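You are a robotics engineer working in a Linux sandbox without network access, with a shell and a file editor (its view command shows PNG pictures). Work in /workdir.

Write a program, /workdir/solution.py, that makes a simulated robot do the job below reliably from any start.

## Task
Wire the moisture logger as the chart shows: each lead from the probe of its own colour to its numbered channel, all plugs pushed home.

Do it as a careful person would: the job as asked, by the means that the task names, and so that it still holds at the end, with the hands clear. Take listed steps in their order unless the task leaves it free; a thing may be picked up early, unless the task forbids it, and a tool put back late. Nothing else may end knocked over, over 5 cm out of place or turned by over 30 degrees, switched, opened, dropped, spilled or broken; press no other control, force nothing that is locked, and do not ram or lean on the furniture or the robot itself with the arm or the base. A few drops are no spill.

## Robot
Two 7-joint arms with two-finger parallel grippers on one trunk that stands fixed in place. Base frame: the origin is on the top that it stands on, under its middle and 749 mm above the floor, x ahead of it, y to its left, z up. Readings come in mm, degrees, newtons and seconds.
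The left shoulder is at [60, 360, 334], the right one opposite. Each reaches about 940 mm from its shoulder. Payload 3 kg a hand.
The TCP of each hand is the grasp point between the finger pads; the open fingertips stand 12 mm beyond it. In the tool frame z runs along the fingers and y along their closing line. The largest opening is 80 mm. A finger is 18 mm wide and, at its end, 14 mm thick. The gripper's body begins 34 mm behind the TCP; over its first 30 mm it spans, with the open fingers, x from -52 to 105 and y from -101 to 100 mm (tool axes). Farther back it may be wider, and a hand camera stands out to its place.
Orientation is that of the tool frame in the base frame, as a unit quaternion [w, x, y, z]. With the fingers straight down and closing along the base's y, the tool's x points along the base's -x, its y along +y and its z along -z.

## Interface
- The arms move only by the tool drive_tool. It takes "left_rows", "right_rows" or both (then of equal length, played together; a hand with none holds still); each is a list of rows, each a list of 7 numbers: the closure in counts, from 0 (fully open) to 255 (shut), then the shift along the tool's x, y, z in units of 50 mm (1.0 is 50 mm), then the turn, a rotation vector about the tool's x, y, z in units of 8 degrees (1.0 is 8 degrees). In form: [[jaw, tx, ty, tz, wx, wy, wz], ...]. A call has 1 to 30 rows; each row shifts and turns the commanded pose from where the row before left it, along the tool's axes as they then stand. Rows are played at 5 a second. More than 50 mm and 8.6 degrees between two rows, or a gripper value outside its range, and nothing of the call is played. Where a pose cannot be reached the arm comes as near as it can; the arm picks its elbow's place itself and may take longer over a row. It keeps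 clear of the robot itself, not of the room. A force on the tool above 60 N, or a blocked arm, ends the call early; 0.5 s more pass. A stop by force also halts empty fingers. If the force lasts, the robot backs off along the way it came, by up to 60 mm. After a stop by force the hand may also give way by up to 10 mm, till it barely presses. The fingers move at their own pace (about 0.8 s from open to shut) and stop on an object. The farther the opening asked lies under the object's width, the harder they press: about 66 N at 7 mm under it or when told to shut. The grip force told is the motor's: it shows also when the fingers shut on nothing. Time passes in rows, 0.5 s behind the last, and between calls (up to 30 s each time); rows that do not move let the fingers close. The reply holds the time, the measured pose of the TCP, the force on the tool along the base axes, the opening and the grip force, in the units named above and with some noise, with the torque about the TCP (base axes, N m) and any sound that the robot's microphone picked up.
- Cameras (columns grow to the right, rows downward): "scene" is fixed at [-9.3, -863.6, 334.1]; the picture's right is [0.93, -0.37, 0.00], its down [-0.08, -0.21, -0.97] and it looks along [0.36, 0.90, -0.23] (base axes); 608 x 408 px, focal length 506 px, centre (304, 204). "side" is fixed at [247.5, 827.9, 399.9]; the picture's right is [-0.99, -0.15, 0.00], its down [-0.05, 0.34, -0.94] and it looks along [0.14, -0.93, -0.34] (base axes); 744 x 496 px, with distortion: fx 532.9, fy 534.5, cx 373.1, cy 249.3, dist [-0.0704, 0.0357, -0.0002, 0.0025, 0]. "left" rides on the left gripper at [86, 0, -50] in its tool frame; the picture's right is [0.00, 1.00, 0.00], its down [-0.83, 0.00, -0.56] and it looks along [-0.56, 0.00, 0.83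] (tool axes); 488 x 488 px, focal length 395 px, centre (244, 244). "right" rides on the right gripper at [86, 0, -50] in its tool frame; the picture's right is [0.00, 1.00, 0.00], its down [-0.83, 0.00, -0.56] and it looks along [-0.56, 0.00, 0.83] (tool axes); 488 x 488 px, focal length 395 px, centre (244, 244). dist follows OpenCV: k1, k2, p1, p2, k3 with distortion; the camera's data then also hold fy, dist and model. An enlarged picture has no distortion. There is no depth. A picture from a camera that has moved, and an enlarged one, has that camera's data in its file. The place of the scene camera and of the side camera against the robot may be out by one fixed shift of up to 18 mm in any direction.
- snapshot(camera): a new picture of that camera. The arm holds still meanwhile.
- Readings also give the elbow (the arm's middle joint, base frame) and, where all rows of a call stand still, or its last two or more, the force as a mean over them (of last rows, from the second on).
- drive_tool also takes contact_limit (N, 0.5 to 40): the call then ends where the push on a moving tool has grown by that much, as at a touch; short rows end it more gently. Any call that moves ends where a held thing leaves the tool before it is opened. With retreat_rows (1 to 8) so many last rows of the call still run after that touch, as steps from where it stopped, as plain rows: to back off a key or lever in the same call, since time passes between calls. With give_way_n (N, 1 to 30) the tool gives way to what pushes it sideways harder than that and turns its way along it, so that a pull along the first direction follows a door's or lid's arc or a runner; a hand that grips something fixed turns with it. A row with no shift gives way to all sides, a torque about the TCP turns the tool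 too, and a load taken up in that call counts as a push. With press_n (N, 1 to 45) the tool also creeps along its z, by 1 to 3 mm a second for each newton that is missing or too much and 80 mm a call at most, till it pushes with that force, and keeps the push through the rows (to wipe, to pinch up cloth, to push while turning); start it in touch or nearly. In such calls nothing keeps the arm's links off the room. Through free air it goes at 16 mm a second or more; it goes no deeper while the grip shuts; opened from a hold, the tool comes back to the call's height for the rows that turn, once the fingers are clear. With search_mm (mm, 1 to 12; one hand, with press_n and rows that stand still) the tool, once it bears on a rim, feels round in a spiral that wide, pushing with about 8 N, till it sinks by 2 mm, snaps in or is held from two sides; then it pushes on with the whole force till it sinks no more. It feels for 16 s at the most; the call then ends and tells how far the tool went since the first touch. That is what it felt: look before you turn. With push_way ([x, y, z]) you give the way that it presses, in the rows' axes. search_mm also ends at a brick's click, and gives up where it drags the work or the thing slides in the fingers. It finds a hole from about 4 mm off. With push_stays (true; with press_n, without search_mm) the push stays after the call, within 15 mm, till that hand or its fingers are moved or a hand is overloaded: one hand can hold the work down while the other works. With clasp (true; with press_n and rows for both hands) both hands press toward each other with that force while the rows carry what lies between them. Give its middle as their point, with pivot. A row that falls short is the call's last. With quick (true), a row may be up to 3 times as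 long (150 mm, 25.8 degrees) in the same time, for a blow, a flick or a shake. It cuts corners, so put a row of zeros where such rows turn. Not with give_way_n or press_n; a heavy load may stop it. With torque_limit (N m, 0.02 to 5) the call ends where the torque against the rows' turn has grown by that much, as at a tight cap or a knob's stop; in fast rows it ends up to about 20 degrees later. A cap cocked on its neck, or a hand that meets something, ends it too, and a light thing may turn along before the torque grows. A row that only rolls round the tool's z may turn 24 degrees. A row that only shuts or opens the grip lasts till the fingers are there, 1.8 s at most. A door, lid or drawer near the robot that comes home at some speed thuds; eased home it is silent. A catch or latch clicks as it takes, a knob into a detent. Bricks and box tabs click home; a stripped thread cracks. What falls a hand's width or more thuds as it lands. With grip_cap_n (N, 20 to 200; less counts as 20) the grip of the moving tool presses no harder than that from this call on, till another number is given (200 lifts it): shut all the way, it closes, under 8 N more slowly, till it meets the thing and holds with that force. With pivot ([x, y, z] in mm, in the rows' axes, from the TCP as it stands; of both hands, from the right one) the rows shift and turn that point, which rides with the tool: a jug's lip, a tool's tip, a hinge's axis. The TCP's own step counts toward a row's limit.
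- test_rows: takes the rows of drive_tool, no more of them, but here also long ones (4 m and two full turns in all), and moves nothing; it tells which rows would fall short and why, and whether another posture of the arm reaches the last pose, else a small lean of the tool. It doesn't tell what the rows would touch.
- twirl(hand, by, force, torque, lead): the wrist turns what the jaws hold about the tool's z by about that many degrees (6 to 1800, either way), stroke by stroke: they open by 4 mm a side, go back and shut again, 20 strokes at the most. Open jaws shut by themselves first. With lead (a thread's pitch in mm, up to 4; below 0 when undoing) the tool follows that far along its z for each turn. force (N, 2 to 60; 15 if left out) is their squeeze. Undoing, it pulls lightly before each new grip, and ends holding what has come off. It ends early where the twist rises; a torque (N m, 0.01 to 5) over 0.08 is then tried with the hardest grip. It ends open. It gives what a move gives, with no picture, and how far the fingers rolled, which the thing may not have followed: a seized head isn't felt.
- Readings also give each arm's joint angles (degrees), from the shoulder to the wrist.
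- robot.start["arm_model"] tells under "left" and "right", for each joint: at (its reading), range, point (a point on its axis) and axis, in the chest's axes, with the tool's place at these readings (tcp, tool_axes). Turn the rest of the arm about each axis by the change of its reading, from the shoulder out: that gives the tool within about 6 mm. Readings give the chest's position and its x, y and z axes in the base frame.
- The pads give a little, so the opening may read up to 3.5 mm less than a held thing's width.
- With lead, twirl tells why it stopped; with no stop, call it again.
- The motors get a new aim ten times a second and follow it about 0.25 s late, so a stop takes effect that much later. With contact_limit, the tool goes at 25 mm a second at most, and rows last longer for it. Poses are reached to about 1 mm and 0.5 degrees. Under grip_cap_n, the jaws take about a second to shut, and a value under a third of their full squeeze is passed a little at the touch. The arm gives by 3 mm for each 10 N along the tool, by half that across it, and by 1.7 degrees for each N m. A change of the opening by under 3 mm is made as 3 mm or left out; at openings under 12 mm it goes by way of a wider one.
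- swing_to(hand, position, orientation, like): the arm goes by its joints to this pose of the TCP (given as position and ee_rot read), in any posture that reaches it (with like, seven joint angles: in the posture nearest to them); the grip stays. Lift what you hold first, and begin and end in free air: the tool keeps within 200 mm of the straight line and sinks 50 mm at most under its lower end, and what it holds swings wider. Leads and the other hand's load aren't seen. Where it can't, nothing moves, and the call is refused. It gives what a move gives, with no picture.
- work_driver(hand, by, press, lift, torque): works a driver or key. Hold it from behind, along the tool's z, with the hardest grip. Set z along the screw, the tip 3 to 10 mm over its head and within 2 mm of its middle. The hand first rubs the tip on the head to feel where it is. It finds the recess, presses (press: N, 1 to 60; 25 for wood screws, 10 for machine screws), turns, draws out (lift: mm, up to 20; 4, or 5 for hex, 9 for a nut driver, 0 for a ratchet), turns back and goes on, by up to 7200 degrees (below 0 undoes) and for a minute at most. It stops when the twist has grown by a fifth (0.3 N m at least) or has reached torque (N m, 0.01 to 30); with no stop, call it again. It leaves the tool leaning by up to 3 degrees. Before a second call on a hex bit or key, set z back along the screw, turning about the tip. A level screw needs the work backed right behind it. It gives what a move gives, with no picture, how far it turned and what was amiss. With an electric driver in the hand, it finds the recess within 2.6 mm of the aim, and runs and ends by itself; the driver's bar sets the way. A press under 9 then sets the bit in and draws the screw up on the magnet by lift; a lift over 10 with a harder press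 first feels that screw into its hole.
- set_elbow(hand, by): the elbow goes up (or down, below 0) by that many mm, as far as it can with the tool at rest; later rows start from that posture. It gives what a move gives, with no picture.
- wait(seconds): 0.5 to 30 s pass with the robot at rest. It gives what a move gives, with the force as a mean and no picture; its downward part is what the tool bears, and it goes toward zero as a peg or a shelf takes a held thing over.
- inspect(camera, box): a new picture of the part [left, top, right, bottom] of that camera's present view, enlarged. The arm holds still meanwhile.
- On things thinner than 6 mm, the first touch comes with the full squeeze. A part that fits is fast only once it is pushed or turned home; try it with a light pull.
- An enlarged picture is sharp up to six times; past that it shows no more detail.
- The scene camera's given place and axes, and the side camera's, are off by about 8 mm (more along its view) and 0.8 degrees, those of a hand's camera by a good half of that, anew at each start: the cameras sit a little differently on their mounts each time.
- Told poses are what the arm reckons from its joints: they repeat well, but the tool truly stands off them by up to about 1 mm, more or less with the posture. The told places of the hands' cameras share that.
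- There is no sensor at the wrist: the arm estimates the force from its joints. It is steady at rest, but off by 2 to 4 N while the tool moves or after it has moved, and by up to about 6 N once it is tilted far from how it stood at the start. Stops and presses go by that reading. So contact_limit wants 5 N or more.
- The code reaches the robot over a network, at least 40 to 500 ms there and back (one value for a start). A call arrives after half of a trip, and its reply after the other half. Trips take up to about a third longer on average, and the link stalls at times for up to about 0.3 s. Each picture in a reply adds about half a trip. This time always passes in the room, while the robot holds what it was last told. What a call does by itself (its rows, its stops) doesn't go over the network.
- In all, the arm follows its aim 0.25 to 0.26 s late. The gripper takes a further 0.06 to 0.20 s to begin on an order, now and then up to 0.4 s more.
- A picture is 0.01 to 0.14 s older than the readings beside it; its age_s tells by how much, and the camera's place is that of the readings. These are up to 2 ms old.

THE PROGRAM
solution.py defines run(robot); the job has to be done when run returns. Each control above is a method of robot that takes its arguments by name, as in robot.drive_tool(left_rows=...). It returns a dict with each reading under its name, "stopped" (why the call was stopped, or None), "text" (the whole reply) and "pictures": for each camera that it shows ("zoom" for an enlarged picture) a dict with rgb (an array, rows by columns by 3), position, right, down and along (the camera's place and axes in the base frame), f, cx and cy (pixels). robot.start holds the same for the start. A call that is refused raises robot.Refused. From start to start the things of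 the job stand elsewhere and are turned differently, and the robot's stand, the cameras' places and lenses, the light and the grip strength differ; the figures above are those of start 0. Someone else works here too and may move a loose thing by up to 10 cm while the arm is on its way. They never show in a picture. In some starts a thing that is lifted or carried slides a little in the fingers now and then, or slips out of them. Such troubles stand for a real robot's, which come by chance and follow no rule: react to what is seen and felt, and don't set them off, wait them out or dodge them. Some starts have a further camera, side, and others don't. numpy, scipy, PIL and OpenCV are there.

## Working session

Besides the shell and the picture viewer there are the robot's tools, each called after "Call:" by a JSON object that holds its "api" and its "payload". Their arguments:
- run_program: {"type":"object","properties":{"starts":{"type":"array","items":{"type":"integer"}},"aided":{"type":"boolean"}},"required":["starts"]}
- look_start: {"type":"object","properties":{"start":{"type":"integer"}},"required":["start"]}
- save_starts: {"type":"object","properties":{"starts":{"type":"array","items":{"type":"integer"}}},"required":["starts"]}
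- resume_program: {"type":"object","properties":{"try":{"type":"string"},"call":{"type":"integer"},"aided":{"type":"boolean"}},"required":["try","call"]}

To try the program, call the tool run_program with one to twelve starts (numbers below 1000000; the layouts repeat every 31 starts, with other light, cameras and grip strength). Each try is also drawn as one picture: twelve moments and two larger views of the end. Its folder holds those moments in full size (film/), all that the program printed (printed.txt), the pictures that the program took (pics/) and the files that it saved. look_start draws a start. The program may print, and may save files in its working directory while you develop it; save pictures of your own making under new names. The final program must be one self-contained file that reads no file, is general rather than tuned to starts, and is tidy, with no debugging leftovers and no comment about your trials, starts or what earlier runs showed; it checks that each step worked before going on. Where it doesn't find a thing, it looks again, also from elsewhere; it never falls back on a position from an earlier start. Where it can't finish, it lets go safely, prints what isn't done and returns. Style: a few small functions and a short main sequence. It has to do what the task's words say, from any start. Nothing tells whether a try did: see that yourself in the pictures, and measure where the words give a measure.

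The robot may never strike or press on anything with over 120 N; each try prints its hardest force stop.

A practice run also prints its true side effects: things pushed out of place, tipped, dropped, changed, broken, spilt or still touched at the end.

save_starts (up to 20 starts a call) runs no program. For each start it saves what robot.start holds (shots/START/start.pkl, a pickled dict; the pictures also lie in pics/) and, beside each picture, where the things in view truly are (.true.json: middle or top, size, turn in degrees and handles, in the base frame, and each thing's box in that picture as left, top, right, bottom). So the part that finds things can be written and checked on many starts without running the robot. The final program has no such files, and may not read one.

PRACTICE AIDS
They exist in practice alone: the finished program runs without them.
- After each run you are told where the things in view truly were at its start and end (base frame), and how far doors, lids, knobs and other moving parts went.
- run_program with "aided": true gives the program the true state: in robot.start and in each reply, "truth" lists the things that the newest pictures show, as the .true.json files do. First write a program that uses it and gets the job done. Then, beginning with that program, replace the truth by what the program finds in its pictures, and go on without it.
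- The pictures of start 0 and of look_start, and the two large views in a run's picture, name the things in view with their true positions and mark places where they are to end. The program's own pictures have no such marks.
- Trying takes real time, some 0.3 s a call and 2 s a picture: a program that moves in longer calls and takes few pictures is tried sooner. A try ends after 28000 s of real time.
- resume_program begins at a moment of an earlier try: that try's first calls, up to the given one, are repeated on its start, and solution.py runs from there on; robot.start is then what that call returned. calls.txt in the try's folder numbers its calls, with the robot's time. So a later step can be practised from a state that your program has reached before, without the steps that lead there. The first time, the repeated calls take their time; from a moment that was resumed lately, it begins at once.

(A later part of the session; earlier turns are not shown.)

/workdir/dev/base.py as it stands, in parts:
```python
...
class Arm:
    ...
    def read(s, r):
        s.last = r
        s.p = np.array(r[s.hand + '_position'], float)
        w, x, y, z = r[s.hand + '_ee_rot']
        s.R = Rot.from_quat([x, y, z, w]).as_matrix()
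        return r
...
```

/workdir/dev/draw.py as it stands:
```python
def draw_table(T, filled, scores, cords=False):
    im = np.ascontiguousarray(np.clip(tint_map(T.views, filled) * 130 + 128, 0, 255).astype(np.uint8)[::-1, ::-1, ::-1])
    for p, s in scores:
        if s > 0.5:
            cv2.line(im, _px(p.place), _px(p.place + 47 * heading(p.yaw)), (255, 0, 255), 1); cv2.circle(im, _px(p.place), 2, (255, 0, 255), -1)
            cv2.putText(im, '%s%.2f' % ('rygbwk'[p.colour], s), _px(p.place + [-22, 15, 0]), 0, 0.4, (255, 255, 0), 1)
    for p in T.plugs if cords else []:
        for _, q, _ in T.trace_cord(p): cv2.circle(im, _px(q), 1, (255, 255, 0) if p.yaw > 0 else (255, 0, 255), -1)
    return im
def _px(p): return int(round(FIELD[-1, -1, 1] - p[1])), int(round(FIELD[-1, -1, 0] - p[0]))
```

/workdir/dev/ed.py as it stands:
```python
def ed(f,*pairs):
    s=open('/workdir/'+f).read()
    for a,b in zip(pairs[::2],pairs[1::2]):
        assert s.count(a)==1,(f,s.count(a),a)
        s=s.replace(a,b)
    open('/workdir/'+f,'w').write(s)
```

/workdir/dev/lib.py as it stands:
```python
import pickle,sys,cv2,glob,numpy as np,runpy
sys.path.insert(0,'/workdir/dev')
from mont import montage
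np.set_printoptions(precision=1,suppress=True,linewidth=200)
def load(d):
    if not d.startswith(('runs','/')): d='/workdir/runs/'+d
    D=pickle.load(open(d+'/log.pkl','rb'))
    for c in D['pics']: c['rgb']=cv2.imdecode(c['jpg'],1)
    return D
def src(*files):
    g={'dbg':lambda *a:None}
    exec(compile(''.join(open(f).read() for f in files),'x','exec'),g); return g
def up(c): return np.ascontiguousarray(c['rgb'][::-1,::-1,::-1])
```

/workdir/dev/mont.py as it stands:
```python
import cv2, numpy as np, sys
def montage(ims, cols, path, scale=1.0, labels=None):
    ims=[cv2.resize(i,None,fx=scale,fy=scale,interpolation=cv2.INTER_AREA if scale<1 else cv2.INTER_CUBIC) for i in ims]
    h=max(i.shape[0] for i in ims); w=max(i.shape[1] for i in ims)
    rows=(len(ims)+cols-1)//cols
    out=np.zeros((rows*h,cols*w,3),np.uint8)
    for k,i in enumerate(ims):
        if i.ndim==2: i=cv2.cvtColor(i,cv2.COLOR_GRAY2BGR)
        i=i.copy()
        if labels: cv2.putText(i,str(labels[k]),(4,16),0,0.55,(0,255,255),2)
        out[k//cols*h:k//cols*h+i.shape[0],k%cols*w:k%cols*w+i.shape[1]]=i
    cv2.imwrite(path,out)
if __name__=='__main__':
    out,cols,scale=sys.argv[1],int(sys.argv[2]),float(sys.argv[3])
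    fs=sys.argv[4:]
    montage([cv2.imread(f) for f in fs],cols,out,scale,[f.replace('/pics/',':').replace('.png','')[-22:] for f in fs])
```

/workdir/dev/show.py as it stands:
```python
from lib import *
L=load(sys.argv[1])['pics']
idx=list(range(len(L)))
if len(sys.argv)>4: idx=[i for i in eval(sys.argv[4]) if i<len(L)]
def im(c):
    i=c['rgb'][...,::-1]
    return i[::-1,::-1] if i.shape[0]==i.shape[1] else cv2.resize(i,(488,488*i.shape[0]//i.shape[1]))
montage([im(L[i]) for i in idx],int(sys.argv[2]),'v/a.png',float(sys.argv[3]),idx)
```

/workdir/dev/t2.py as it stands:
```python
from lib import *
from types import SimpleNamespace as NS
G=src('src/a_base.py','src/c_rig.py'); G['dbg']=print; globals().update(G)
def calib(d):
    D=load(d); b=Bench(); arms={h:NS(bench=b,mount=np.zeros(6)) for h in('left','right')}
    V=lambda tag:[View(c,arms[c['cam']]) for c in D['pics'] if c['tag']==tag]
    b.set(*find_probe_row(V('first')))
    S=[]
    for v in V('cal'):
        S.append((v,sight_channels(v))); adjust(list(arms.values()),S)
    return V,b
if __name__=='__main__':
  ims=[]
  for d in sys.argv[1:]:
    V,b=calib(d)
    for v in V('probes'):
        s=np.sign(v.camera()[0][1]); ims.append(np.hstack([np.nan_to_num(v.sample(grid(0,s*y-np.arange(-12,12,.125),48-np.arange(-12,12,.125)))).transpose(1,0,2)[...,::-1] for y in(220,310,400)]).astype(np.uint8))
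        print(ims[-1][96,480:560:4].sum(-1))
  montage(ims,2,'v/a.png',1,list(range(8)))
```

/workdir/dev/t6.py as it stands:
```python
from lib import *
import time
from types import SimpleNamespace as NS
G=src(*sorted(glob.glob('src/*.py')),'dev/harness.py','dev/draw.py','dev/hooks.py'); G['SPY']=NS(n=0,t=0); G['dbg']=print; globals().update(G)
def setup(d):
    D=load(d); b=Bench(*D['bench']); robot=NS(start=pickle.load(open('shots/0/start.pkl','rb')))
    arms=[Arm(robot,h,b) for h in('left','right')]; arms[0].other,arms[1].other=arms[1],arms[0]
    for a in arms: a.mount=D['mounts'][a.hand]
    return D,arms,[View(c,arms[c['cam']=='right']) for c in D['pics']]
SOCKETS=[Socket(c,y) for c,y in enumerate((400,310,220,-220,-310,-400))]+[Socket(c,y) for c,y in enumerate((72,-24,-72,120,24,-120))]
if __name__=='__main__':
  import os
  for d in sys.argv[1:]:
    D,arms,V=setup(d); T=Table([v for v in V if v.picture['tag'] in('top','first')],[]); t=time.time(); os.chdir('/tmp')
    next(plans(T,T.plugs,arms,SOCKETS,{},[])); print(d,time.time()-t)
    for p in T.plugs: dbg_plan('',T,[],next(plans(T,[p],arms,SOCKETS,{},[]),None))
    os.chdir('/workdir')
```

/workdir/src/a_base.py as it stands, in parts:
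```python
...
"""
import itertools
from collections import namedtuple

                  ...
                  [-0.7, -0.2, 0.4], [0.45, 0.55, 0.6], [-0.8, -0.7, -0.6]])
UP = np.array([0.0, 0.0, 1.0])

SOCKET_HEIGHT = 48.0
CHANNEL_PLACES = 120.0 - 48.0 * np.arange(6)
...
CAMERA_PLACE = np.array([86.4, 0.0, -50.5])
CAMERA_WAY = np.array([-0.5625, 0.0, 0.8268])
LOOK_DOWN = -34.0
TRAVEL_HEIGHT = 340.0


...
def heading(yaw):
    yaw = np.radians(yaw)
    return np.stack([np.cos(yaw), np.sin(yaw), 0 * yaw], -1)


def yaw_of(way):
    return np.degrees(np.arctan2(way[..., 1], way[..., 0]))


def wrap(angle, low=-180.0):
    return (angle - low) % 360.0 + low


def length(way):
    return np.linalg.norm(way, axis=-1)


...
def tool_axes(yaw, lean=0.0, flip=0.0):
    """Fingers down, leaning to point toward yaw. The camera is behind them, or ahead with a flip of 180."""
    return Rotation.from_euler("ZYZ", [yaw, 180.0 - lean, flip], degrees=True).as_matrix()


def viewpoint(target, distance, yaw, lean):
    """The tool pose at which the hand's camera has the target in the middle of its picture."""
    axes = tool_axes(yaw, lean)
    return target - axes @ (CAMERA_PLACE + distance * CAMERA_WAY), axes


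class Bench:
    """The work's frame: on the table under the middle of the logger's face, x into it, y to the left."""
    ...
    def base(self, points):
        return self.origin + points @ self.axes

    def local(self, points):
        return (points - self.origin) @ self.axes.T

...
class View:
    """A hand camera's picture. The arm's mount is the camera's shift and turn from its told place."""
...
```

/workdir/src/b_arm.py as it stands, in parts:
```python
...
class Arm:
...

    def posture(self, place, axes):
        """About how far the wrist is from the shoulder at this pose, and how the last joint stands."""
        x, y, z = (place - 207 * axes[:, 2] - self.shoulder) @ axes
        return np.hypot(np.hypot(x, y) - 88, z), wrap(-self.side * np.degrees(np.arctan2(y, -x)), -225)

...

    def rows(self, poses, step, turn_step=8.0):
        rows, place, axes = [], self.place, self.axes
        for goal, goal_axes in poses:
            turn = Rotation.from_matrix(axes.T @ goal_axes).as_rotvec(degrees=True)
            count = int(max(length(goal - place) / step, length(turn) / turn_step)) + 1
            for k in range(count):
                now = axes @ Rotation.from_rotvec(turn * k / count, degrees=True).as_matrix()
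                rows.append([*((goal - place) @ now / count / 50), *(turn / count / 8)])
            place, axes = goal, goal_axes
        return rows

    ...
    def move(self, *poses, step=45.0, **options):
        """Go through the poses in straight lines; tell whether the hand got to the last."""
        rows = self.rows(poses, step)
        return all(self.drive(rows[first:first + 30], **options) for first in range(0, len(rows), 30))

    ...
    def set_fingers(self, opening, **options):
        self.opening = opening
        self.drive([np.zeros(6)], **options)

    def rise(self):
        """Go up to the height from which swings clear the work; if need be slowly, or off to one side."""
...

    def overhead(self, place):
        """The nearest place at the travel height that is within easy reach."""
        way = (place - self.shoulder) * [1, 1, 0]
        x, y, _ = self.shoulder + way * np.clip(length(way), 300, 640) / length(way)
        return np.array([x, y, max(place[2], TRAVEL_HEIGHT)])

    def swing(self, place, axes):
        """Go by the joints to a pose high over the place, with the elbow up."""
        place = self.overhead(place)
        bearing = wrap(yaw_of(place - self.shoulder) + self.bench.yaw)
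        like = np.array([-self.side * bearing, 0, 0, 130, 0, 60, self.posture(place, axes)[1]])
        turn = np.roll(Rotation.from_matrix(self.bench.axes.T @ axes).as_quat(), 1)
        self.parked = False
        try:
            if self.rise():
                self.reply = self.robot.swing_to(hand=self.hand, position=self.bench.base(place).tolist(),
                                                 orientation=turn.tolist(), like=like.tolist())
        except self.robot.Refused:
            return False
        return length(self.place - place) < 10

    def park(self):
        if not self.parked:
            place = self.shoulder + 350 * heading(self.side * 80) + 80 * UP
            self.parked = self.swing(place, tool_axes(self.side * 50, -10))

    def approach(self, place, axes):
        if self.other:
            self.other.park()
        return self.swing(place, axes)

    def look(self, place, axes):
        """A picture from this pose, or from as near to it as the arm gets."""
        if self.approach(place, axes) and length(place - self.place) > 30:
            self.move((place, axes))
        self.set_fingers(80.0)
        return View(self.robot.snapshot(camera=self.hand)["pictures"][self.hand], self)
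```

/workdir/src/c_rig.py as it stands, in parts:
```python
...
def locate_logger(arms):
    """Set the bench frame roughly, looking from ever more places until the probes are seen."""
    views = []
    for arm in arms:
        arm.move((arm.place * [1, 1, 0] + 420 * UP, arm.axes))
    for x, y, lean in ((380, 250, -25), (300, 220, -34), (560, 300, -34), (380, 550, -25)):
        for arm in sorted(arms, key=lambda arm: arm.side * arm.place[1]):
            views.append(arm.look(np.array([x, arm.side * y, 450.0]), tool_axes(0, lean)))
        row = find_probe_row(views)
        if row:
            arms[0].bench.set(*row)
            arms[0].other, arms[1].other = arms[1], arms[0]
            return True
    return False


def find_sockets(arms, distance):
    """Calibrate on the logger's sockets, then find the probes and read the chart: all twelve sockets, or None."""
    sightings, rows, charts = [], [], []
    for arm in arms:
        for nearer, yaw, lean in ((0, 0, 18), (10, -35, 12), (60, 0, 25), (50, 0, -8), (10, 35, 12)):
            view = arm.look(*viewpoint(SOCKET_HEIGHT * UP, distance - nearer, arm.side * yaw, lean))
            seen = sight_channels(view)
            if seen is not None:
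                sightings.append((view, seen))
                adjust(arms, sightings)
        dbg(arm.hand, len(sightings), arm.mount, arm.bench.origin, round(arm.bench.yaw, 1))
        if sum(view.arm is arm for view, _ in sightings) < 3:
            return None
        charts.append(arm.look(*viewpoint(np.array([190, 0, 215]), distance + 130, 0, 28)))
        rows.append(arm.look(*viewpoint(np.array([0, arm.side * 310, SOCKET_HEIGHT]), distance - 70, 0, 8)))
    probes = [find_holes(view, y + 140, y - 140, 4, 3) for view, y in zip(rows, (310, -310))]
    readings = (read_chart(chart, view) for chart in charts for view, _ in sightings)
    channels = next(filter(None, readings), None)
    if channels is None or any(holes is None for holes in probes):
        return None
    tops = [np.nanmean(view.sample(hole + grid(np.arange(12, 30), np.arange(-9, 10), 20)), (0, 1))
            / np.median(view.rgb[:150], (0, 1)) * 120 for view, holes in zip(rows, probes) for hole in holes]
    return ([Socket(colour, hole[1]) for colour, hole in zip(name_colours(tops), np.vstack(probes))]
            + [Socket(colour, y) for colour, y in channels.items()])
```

```bash
cd /workdir && cat dev/m3.py dev/t5.py | head -60; python3 -c "
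import json,glob
for f in glob.glob('shots/0/pics/*.true.json')[:1]: print(str(json.load(open(f)))[:600])"
```

```text
import sys; sys.path.insert(0,'dev')
from ba import *
from mont import montage
M,c0,W=pickle.load(open('dev/M1.pkl','rb'))
def proj(c,P):
    o,A=pose(c,M[c['cam']]); q=(P-o)@A; return q[...,:2]/q[...,2:]*c['f']+[c['cx'],c['cy']]
def rect(c,o,u,v,ur,vr,s,grid=10):
    U,V=np.meshgrid(np.arange(ur[0],ur[1],1/s),np.arange(vr[0],vr[1],1/s))
    uv=(proj(c,o+U[...,None]*u+V[...,None]*v)-.5).astype(np.float32)
    im=cv2.remap(c['rgb'],uv[...,0],uv[...,1],cv2.INTER_CUBIC)[...,::-1].copy(); g=im.copy()
    for a in range(int(np.ceil(ur[0]/grid))*grid,ur[1],grid):
        x=int((a-ur[0])*s); cv2.line(g,(x,0),(x,9999),(255,255,0),1)
        if a%(2*grid)==0: cv2.putText(im,str(a),(x-8,12),0,.4,(0,255,255))
    for a in range(int(np.ceil(vr[0]/grid))*grid,vr[1],grid):
        y=int((a-vr[0])*s); cv2.line(g,(0,y),(9999,y),(255,255,0),1)
        if a%(2*grid)==0: cv2.putText(im,str(a),(0,y+4),0,.4,(0,255,255))
    return cv2.addWeighted(im,.8,g,.2,0)
if __name__=='__main__':
    n,a,z=W.T
    ims=[rect(L[8],c0,-a,-z,(-70,70),(-70,60),4), rect(L[1],c0,-a,-z,(-380,-240),(-70,60),4), rect(L[7],c0,-a,-z,(-170,-30),(-70,60),4),
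     rect(L[0],c0+16*z,-a,-n,(-450,-170),(-200,60),2),rect(L[13],c0+16*z,-a,-n,(170,450),(-200,60),2),rect(L[13],c0-18*z,-a,-n,(170,450),(-200,60),2)]
    def tool(c):
        A=np.stack([c['right'],c['down'],c['along']],1); R=A@np.array([[0,1,0],[-.8268,0,-.5625],[-.5625,0,.8268]]); return c['position']-R@[86.4,0,-50.5],R
    T,R=tool(L[26]); T2,R2=tool(L[35])
    ims+=[rect(L[28],T,R[:,0],R[:,2],(-66,120),(-130,40),3),rect(L[37],T2,R2[:,1],R2[:,2],(-80,106),(-130,40),3),rect(L[28],T-100*R[:,1],R[:,0],R[:,2],(-66,120),(-130,40),3)]
    montage(ims,3,'v/a.png')
    def t(obs):
        rs=[]
        for i,u,v in obs:
            o,d=rays(L[i],[488-u%488,488-v%488],M['right']); TT,RR=(T2,R2) if i==37 else (T,R); rs.append(((o-TT)@RR,d@RR))
        return tri(rs)
    print('box',t([(28,392,167),(32,1352,134),(37,1314,624)]))
    print('box',t([(32,1362,133),(37,1227,619)]))
    print('cam',t([(28,54,128),(32,1012,91)]))
from t2 import *
G=src('src/a_base.py','src/c_rig.py','src/d_table.py'); G['dbg_score']=lambda p,s:None; globals().update(G)
K={'008_start1':[(-228,203,93),(-196,-312,-87)],'008_start3':[(-252,365,100),(-312,-134,-135)],'008_start5':[(-155,385,70),(-238,-100,-110)],'008_start10':[(-246,140,98),(-198,-370,-83)]}
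ims=[]
for d,ks in K.items():
    V,b=calib(d)
    for x,y,a in ks:
        p=np.array([x,y,6.]); vs=sorted(V('top')+V('close'),key=lambda v:length(v.camera()[0]-p)); n=0
        for v in vs:
            P=p+grid(np.arange(-20,20,.25),np.arange(-50,55,.25),0)@np.array([heading(a+90),heading(a),UP]); s=v.sample(P)
            if np.isnan(s).any() or n==2: continue
            n+=1; t=np.log((s+2)/(np.median(s[[0,-1]],(0,1))+2)); t-=t.mean(-1,keepdims=True); ims.append(np.clip(t*800+128,0,255).astype(np.uint8)[...,::-1]); t=t[...,2:]-t[...,:1]
            print(len(ims)-1,np.rint(t[20:140:8,170:230].mean((1,2))*100).astype(int),np.median(s[[0,-1]],(0,1)))
montage(ims,4,'v/a.png',1,list(range(len(ims))))
{'time_s': 0.0, 'things': [{'name': 'red lead', 'centre': [427.0, -109.0, -6.0], 'corners': [[444.0, -339.0, -2.0], [378.0, 118.0, -2.0], [378.0, 118.0, -2.0], [444.0, -339.0, -2.0]], 'top_z': -2.0, 'box': [337, 233, 356, 328]}, {'name': 'red plug', 'centre': [367.0, 151.0, -2.0], 'size': [14.0, 14.0, 74.0], 'yaw': -161.0, 'tilt': 90, 'foot_top_z': [-10.0, 6.0], 'box': [342, 327, 355, 355]}, {'name': 'red plug', 'centre': [438.0, -373.0, -2.0], 'size': [14.0, 14.0, 74.0], 'yaw': -9.0, 'tilt': 90, 'foot_top_z': [-10.0, 6.0], 'box': [354, 224, 366, 235]}, {'name': 'yellow lead', 'centre': [198.0
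```

```bash
cd /workdir && python3 - <<EOF
import sys; sys.path.insert(0,'dev')
from lib import *
ims=[];lab=[]
for s in range(31):
    S=pickle.load(open(f'shots/{s}/start.pkl','rb')); c=S['pictures']['scene']
    ims.append(cv2.resize(c['rgb'][...,::-1],(300,200))); lab.append(s)
montage(ims,6,'v/a.png',1,lab)
from t6 import *
for d in ['008_start1','008_start10','011_start3','011_start5']:
    D=pickle.load(open(f'runs/{d}/log.pkl','rb'))
    if 'bench' in D:
        b=Bench(*D['bench']); print(d,D['bench'],b.local(np.array([[60,360,0],[60,-360,0]])).ravel())
EOF
grep -h "right" runs/008_start1/out.txt runs/008_start10/out.txt | head
```

```text
008_start1 (array([446.6,  38.9,  -4.8]), np.float64(-46.736011800832)) [-498.8  -61.4    4.8   25.5 -554.9    4.8]
008_start10 (array([453.2,  51.6,  -3.6]), np.float64(-43.79980299124543)) [-497.2  -49.5    3.6    1.1 -569.2    3.6]
011_start3 (array([ 487.4, -112.7,   -1.1]), np.float64(3.00404201688733)) [-402.1  494.4    1.1 -439.8 -224.6    1.1]
011_start5 (array([479.3, -37.9,  -1.1]), np.float64(-3.397902380066854)) [-442.1  372.3    1.1 -399.5 -346.4    1.1]
right 10 [446.6  38.9  -4.8] -46.736011800832 [ 6.3 -3.9  3.5  0.3 -0.2 -0.2] 0.3573312139115657
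right 10 [453.2  51.6  -3.6] -43.79980299124543 [-0.9 -0.2  0.7 -0.1  0.2  0.4] 0.18771722742875843
```

View /workdir/v/a.png

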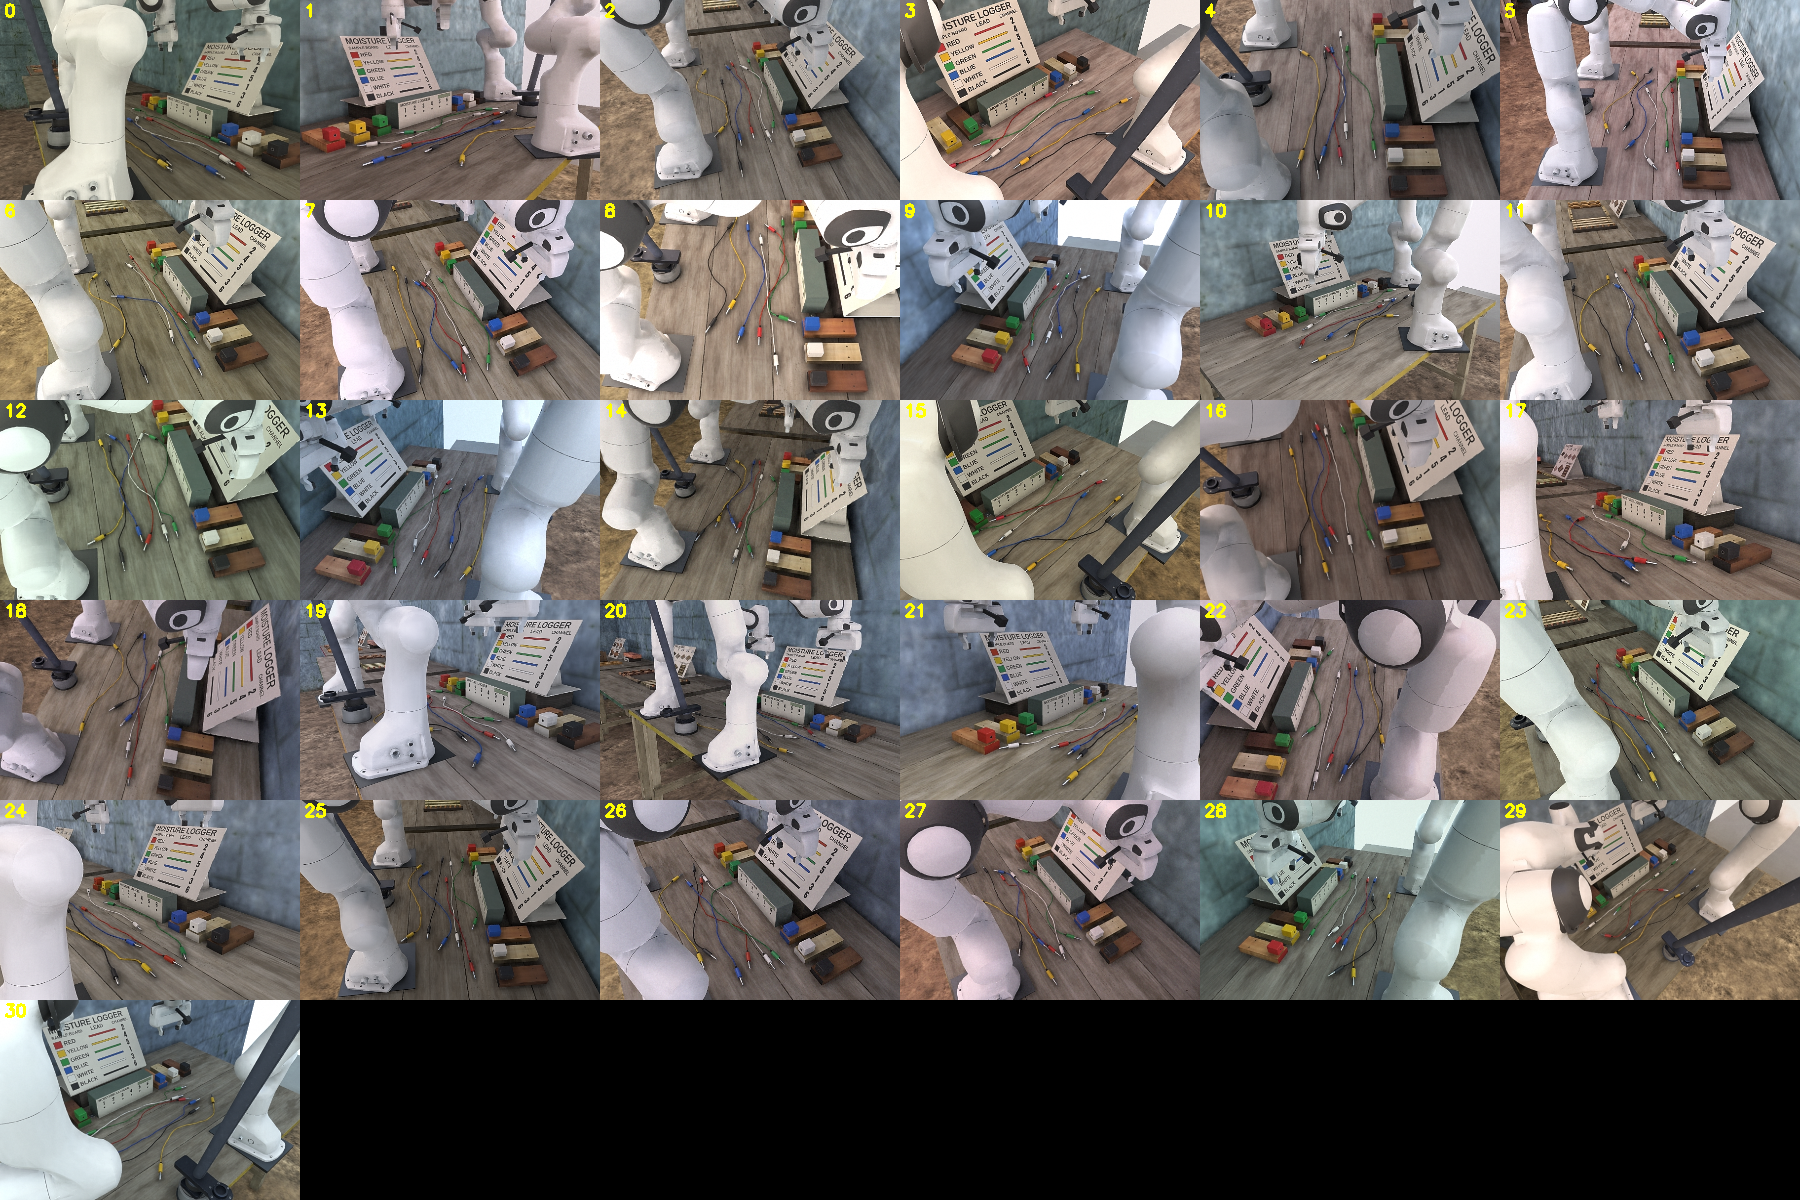

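```bash
cd /workdir && cp -r src dev/src_011 && python3 - <<'EOF'
import sys; sys.path.insert(0,'dev')
from ed import ed
ed('src/a_base.py',
'''import itertools
''','''import functools
import itertools
''',
'''TRAVEL_HEIGHT = 340.0
''','''CARRY_HEIGHT = 85.0
TRAVEL_HEIGHT = 340.0
''',
'''UP = np.array([0.0, 0.0, 1.0])
''','''UP = np.array([0.0, 0.0, 1.0])
FLAT = np.array([1.0, 1.0, 0.0])
''',
'''def viewpoint(target, distance, yaw, lean):
    """The tool pose at which the hand's camera has the target in the middle of its picture."""
    axes = tool_axes(yaw, lean)
    return target - axes @ (CAMERA_PLACE + distance * CAMERA_WAY), axes


''','')
s=open('src/b_arm.py').read()
a=s.index('    def posture'); b=s.index('    def rows')
s=s[:a]+'''    def bearing(self, place):
        return wrap(yaw_of(place - self.shoulder) + self.bench.yaw)

    def posture(self, places, axes):
        """About how far the wrist is from the shoulder at poses, and how the last joint stands."""
        x, y, z = np.einsum("...i,...ij->j...", places - 207 * axes[..., 2] - self.shoulder, axes)
        return np.hypot(np.hypot(x, y) - 88, z), wrap(-self.side * np.degrees(np.arctan2(y, -x)), -225)

    def strain(self, *poses):
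        """0 where the arm goes through these poses with ease, over 1 where it can't."""
        places, axes = map(np.array, zip(*poses))
        stretch, roll = self.posture(places, axes)
        gap = length((places - 120 * axes[..., 2] - self.other.shoulder) * FLAT).min()
        return max(0, (360 - stretch.min()) / 125, (stretch.max() - 620) / 75, (300 - gap) / 135,
                   (abs(roll + 45).max() - 115) / 42, 2 * (abs(np.diff(roll)) > 180).any())

'''+s[b:]
a=s.index('    def overhead')
s=s[:a]+'''    def overhead(self, place):
        """The nearest place at the travel height that is within easy reach and clear of the other arm."""
        for arm, least, most in ((self.other, 320, np.inf), (self, 310, 640)):
            way = (place - arm.shoulder) * FLAT
            place = place - way + way * np.clip(length(way), least, most) / length(way)
        return place + max(0, TRAVEL_HEIGHT - place[2]) * UP

    def held_out(self, bearing):
        yaw = bearing - self.bench.yaw
        return self.shoulder + 420 * heading(yaw) + 60 * UP, tool_axes(yaw, -10)

    def swing_once(self, place, axes):
        like = np.array([-self.side * self.bearing(place), 0, 0, 130, 0, 60, self.posture(place, axes)[1]])
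        turn = np.roll(Rotation.from_matrix(self.bench.axes.T @ axes).as_quat(), 1)
        try:
            self.reply = self.robot.swing_to(hand=self.hand, position=self.bench.base(place).tolist(),
                                             orientation=turn.tolist(), like=like.tolist())
        except self.robot.Refused:
            return False
        return length(self.place - place) < 10

    def swing(self, place, axes):
        """Go by the joints, elbow up, to a pose high over the place; in two steps where one won't do."""
        place = self.overhead(place)
        start, end = self.bearing(self.place), self.bearing(place)
        self.parked = False
        if not self.rise():
            return False
        if abs(end - start) < 100 and self.swing_once(place, axes):
            return True
        self.swing_once(*self.held_out((start + end) / 2))
        return self.swing_once(place, axes)

    def park(self):
        if not self.parked:
            self.parked = self.swing(*self.held_out(self.side * 112))

    def approach(self, place, axes):
        self.other.park()
        return self.swing(place, axes)

    def viewpoint(self, target, distance, yaw, lean):
        """A pose within easy reach at which the camera has the target in the middle of its picture."""
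        axes = tool_axes(yaw, lean)
        sight = axes @ (CAMERA_PLACE + distance * CAMERA_WAY)
        place = self.overhead(target - sight) * FLAT + (target - sight) * UP
        return place, Rotation.align_vectors([target - place], [sight])[0].as_matrix() @ axes

    def look(self, target, distance, yaw, lean):
        """A picture of the target from its viewpoint, or from as near to that as the arm gets."""
        pose = self.viewpoint(np.array(target), distance, yaw, lean)
        narrow = self.opening < 80
        there = self.approach(*pose)
        self.opening = 80.0
        if there and length(pose[0] - self.place) > 30:
            self.move(pose)
        elif narrow:
            self.set_fingers(80.0)
        return View(self.robot.snapshot(camera=self.hand)["pictures"][self.hand], self)
'''
open('src/b_arm.py','w').write(s)
EOF
python3 -c "import scipy; print(scipy.__version__)"; grep -A3 "survey/look/approach/swing " runs/011_start5/trace.txt | sed -E 's/ft_fo.*grip_=[0-9.]+//' | cut -c1-200 | sed -n 5,14p
```

```text
1.16.1
82 126.2 drive_tool left wire/survey/look/set_fingers/drive posit=[264.6,-27.1,348.2]  joint=[33.3,-0.1,35.3,114.7,-13.4,96.8,-22.3]
83 126.2 snapshot None wire/survey/look  pic 17
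84 128.8 swing_to left wire/survey/look/approach/swing posit=[350.6,285.9,348.5]  joint=[34.8,-37.3,-1.4,151.9,-29.9,84.8,-51.8]
85 130.1 drive_tool left wire/survey/look/move/<genexpr>/drive posit=[284.1,301.9,348.6]  joint=[36.9,-51.2,1.8,160.0,-26.2,91.7,-51.5]
86 131.1 drive_tool left wire/survey/look/set_fingers/drive posit=[284.3,301.9,348.7]  joint=[36.8,-51.0,1.7,159.8,-26.1,91.8,-51.5]
87 131.1 snapshot None wire/survey/look  pic 18
--
106 swing_to wire/survey/look/approach/swing REFUSED it found no way there; nothing moved
107 184.5 drive_tool right wire/survey/look/set_fingers/drive posit=[364.0,188.4,339.0]  joint=[68.1,9.1,-3.7,108.6,-18.5,55.1,72.3]
108 184.5 snapshot None wire/survey/look  pic 22
```

```bash
cd /workdir && python3 - <<'EOF'
import sys; sys.path.insert(0,'dev')
from ed import ed
ed('src/b_arm.py',
'''        narrow = self.opening < 80
        there = self.approach(*pose)
        self.opening = 80.0
        if there and length(pose[0] - self.place) > 30:
            self.move(pose)
        elif narrow:
            self.set_fingers(80.0)
''','''        if self.approach(*pose) and length(pose[0] - self.place) > 30:
            self.move(pose)
        self.set_fingers(80.0)
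''')
ed('src/c_rig.py',
'''arm.place * [1, 1, 0] + 420''','''arm.place * FLAT + 420''',
'''((380, 250, -25), (300, 220, -34), (560, 300, -34), (380, 550, -25))''','''((410, 250, -25), (260, 220, -34), (520, 300, -34), (410, 550, -25))''',
'''arm.look(np.array([x, arm.side * y, 450.0]), tool_axes(0, lean))''','''arm.look([x, arm.side * y, 0], 540, 0, lean)''',
'''            arms[0].other, arms[1].other = arms[1], arms[0]
''','',
'''arm.look(*viewpoint(SOCKET_HEIGHT * UP, distance - nearer, arm.side * yaw, lean))''','''arm.look(SOCKET_HEIGHT * UP, distance - nearer, arm.side * yaw, lean)''',
'''arm.look(*viewpoint(np.array([190, 0, 215]), distance + 130, 0, 28))''','''arm.look([190, 0, 215], distance + 130, 0, 28)''',
'''arm.look(*viewpoint(np.array([0, arm.side * 310, SOCKET_HEIGHT]), distance - 70, 0, 8))''','''arm.look([0, arm.side * 310, SOCKET_HEIGHT], distance - 70, 0, 8)''')
EOF
grep -n "probe\|\[('" runs/008_start1/out.txt | head -5; grep -n "find_sockets" runs/008_start1/trace.txt | sed -E 's/ft_fo.*grip_=[0-9.]+//' | cut -c1-260 | tail -12; python3 dev/show.py 008_start1 4 0.7 "[8,12,14,15]"
```

```text
(no output)
```

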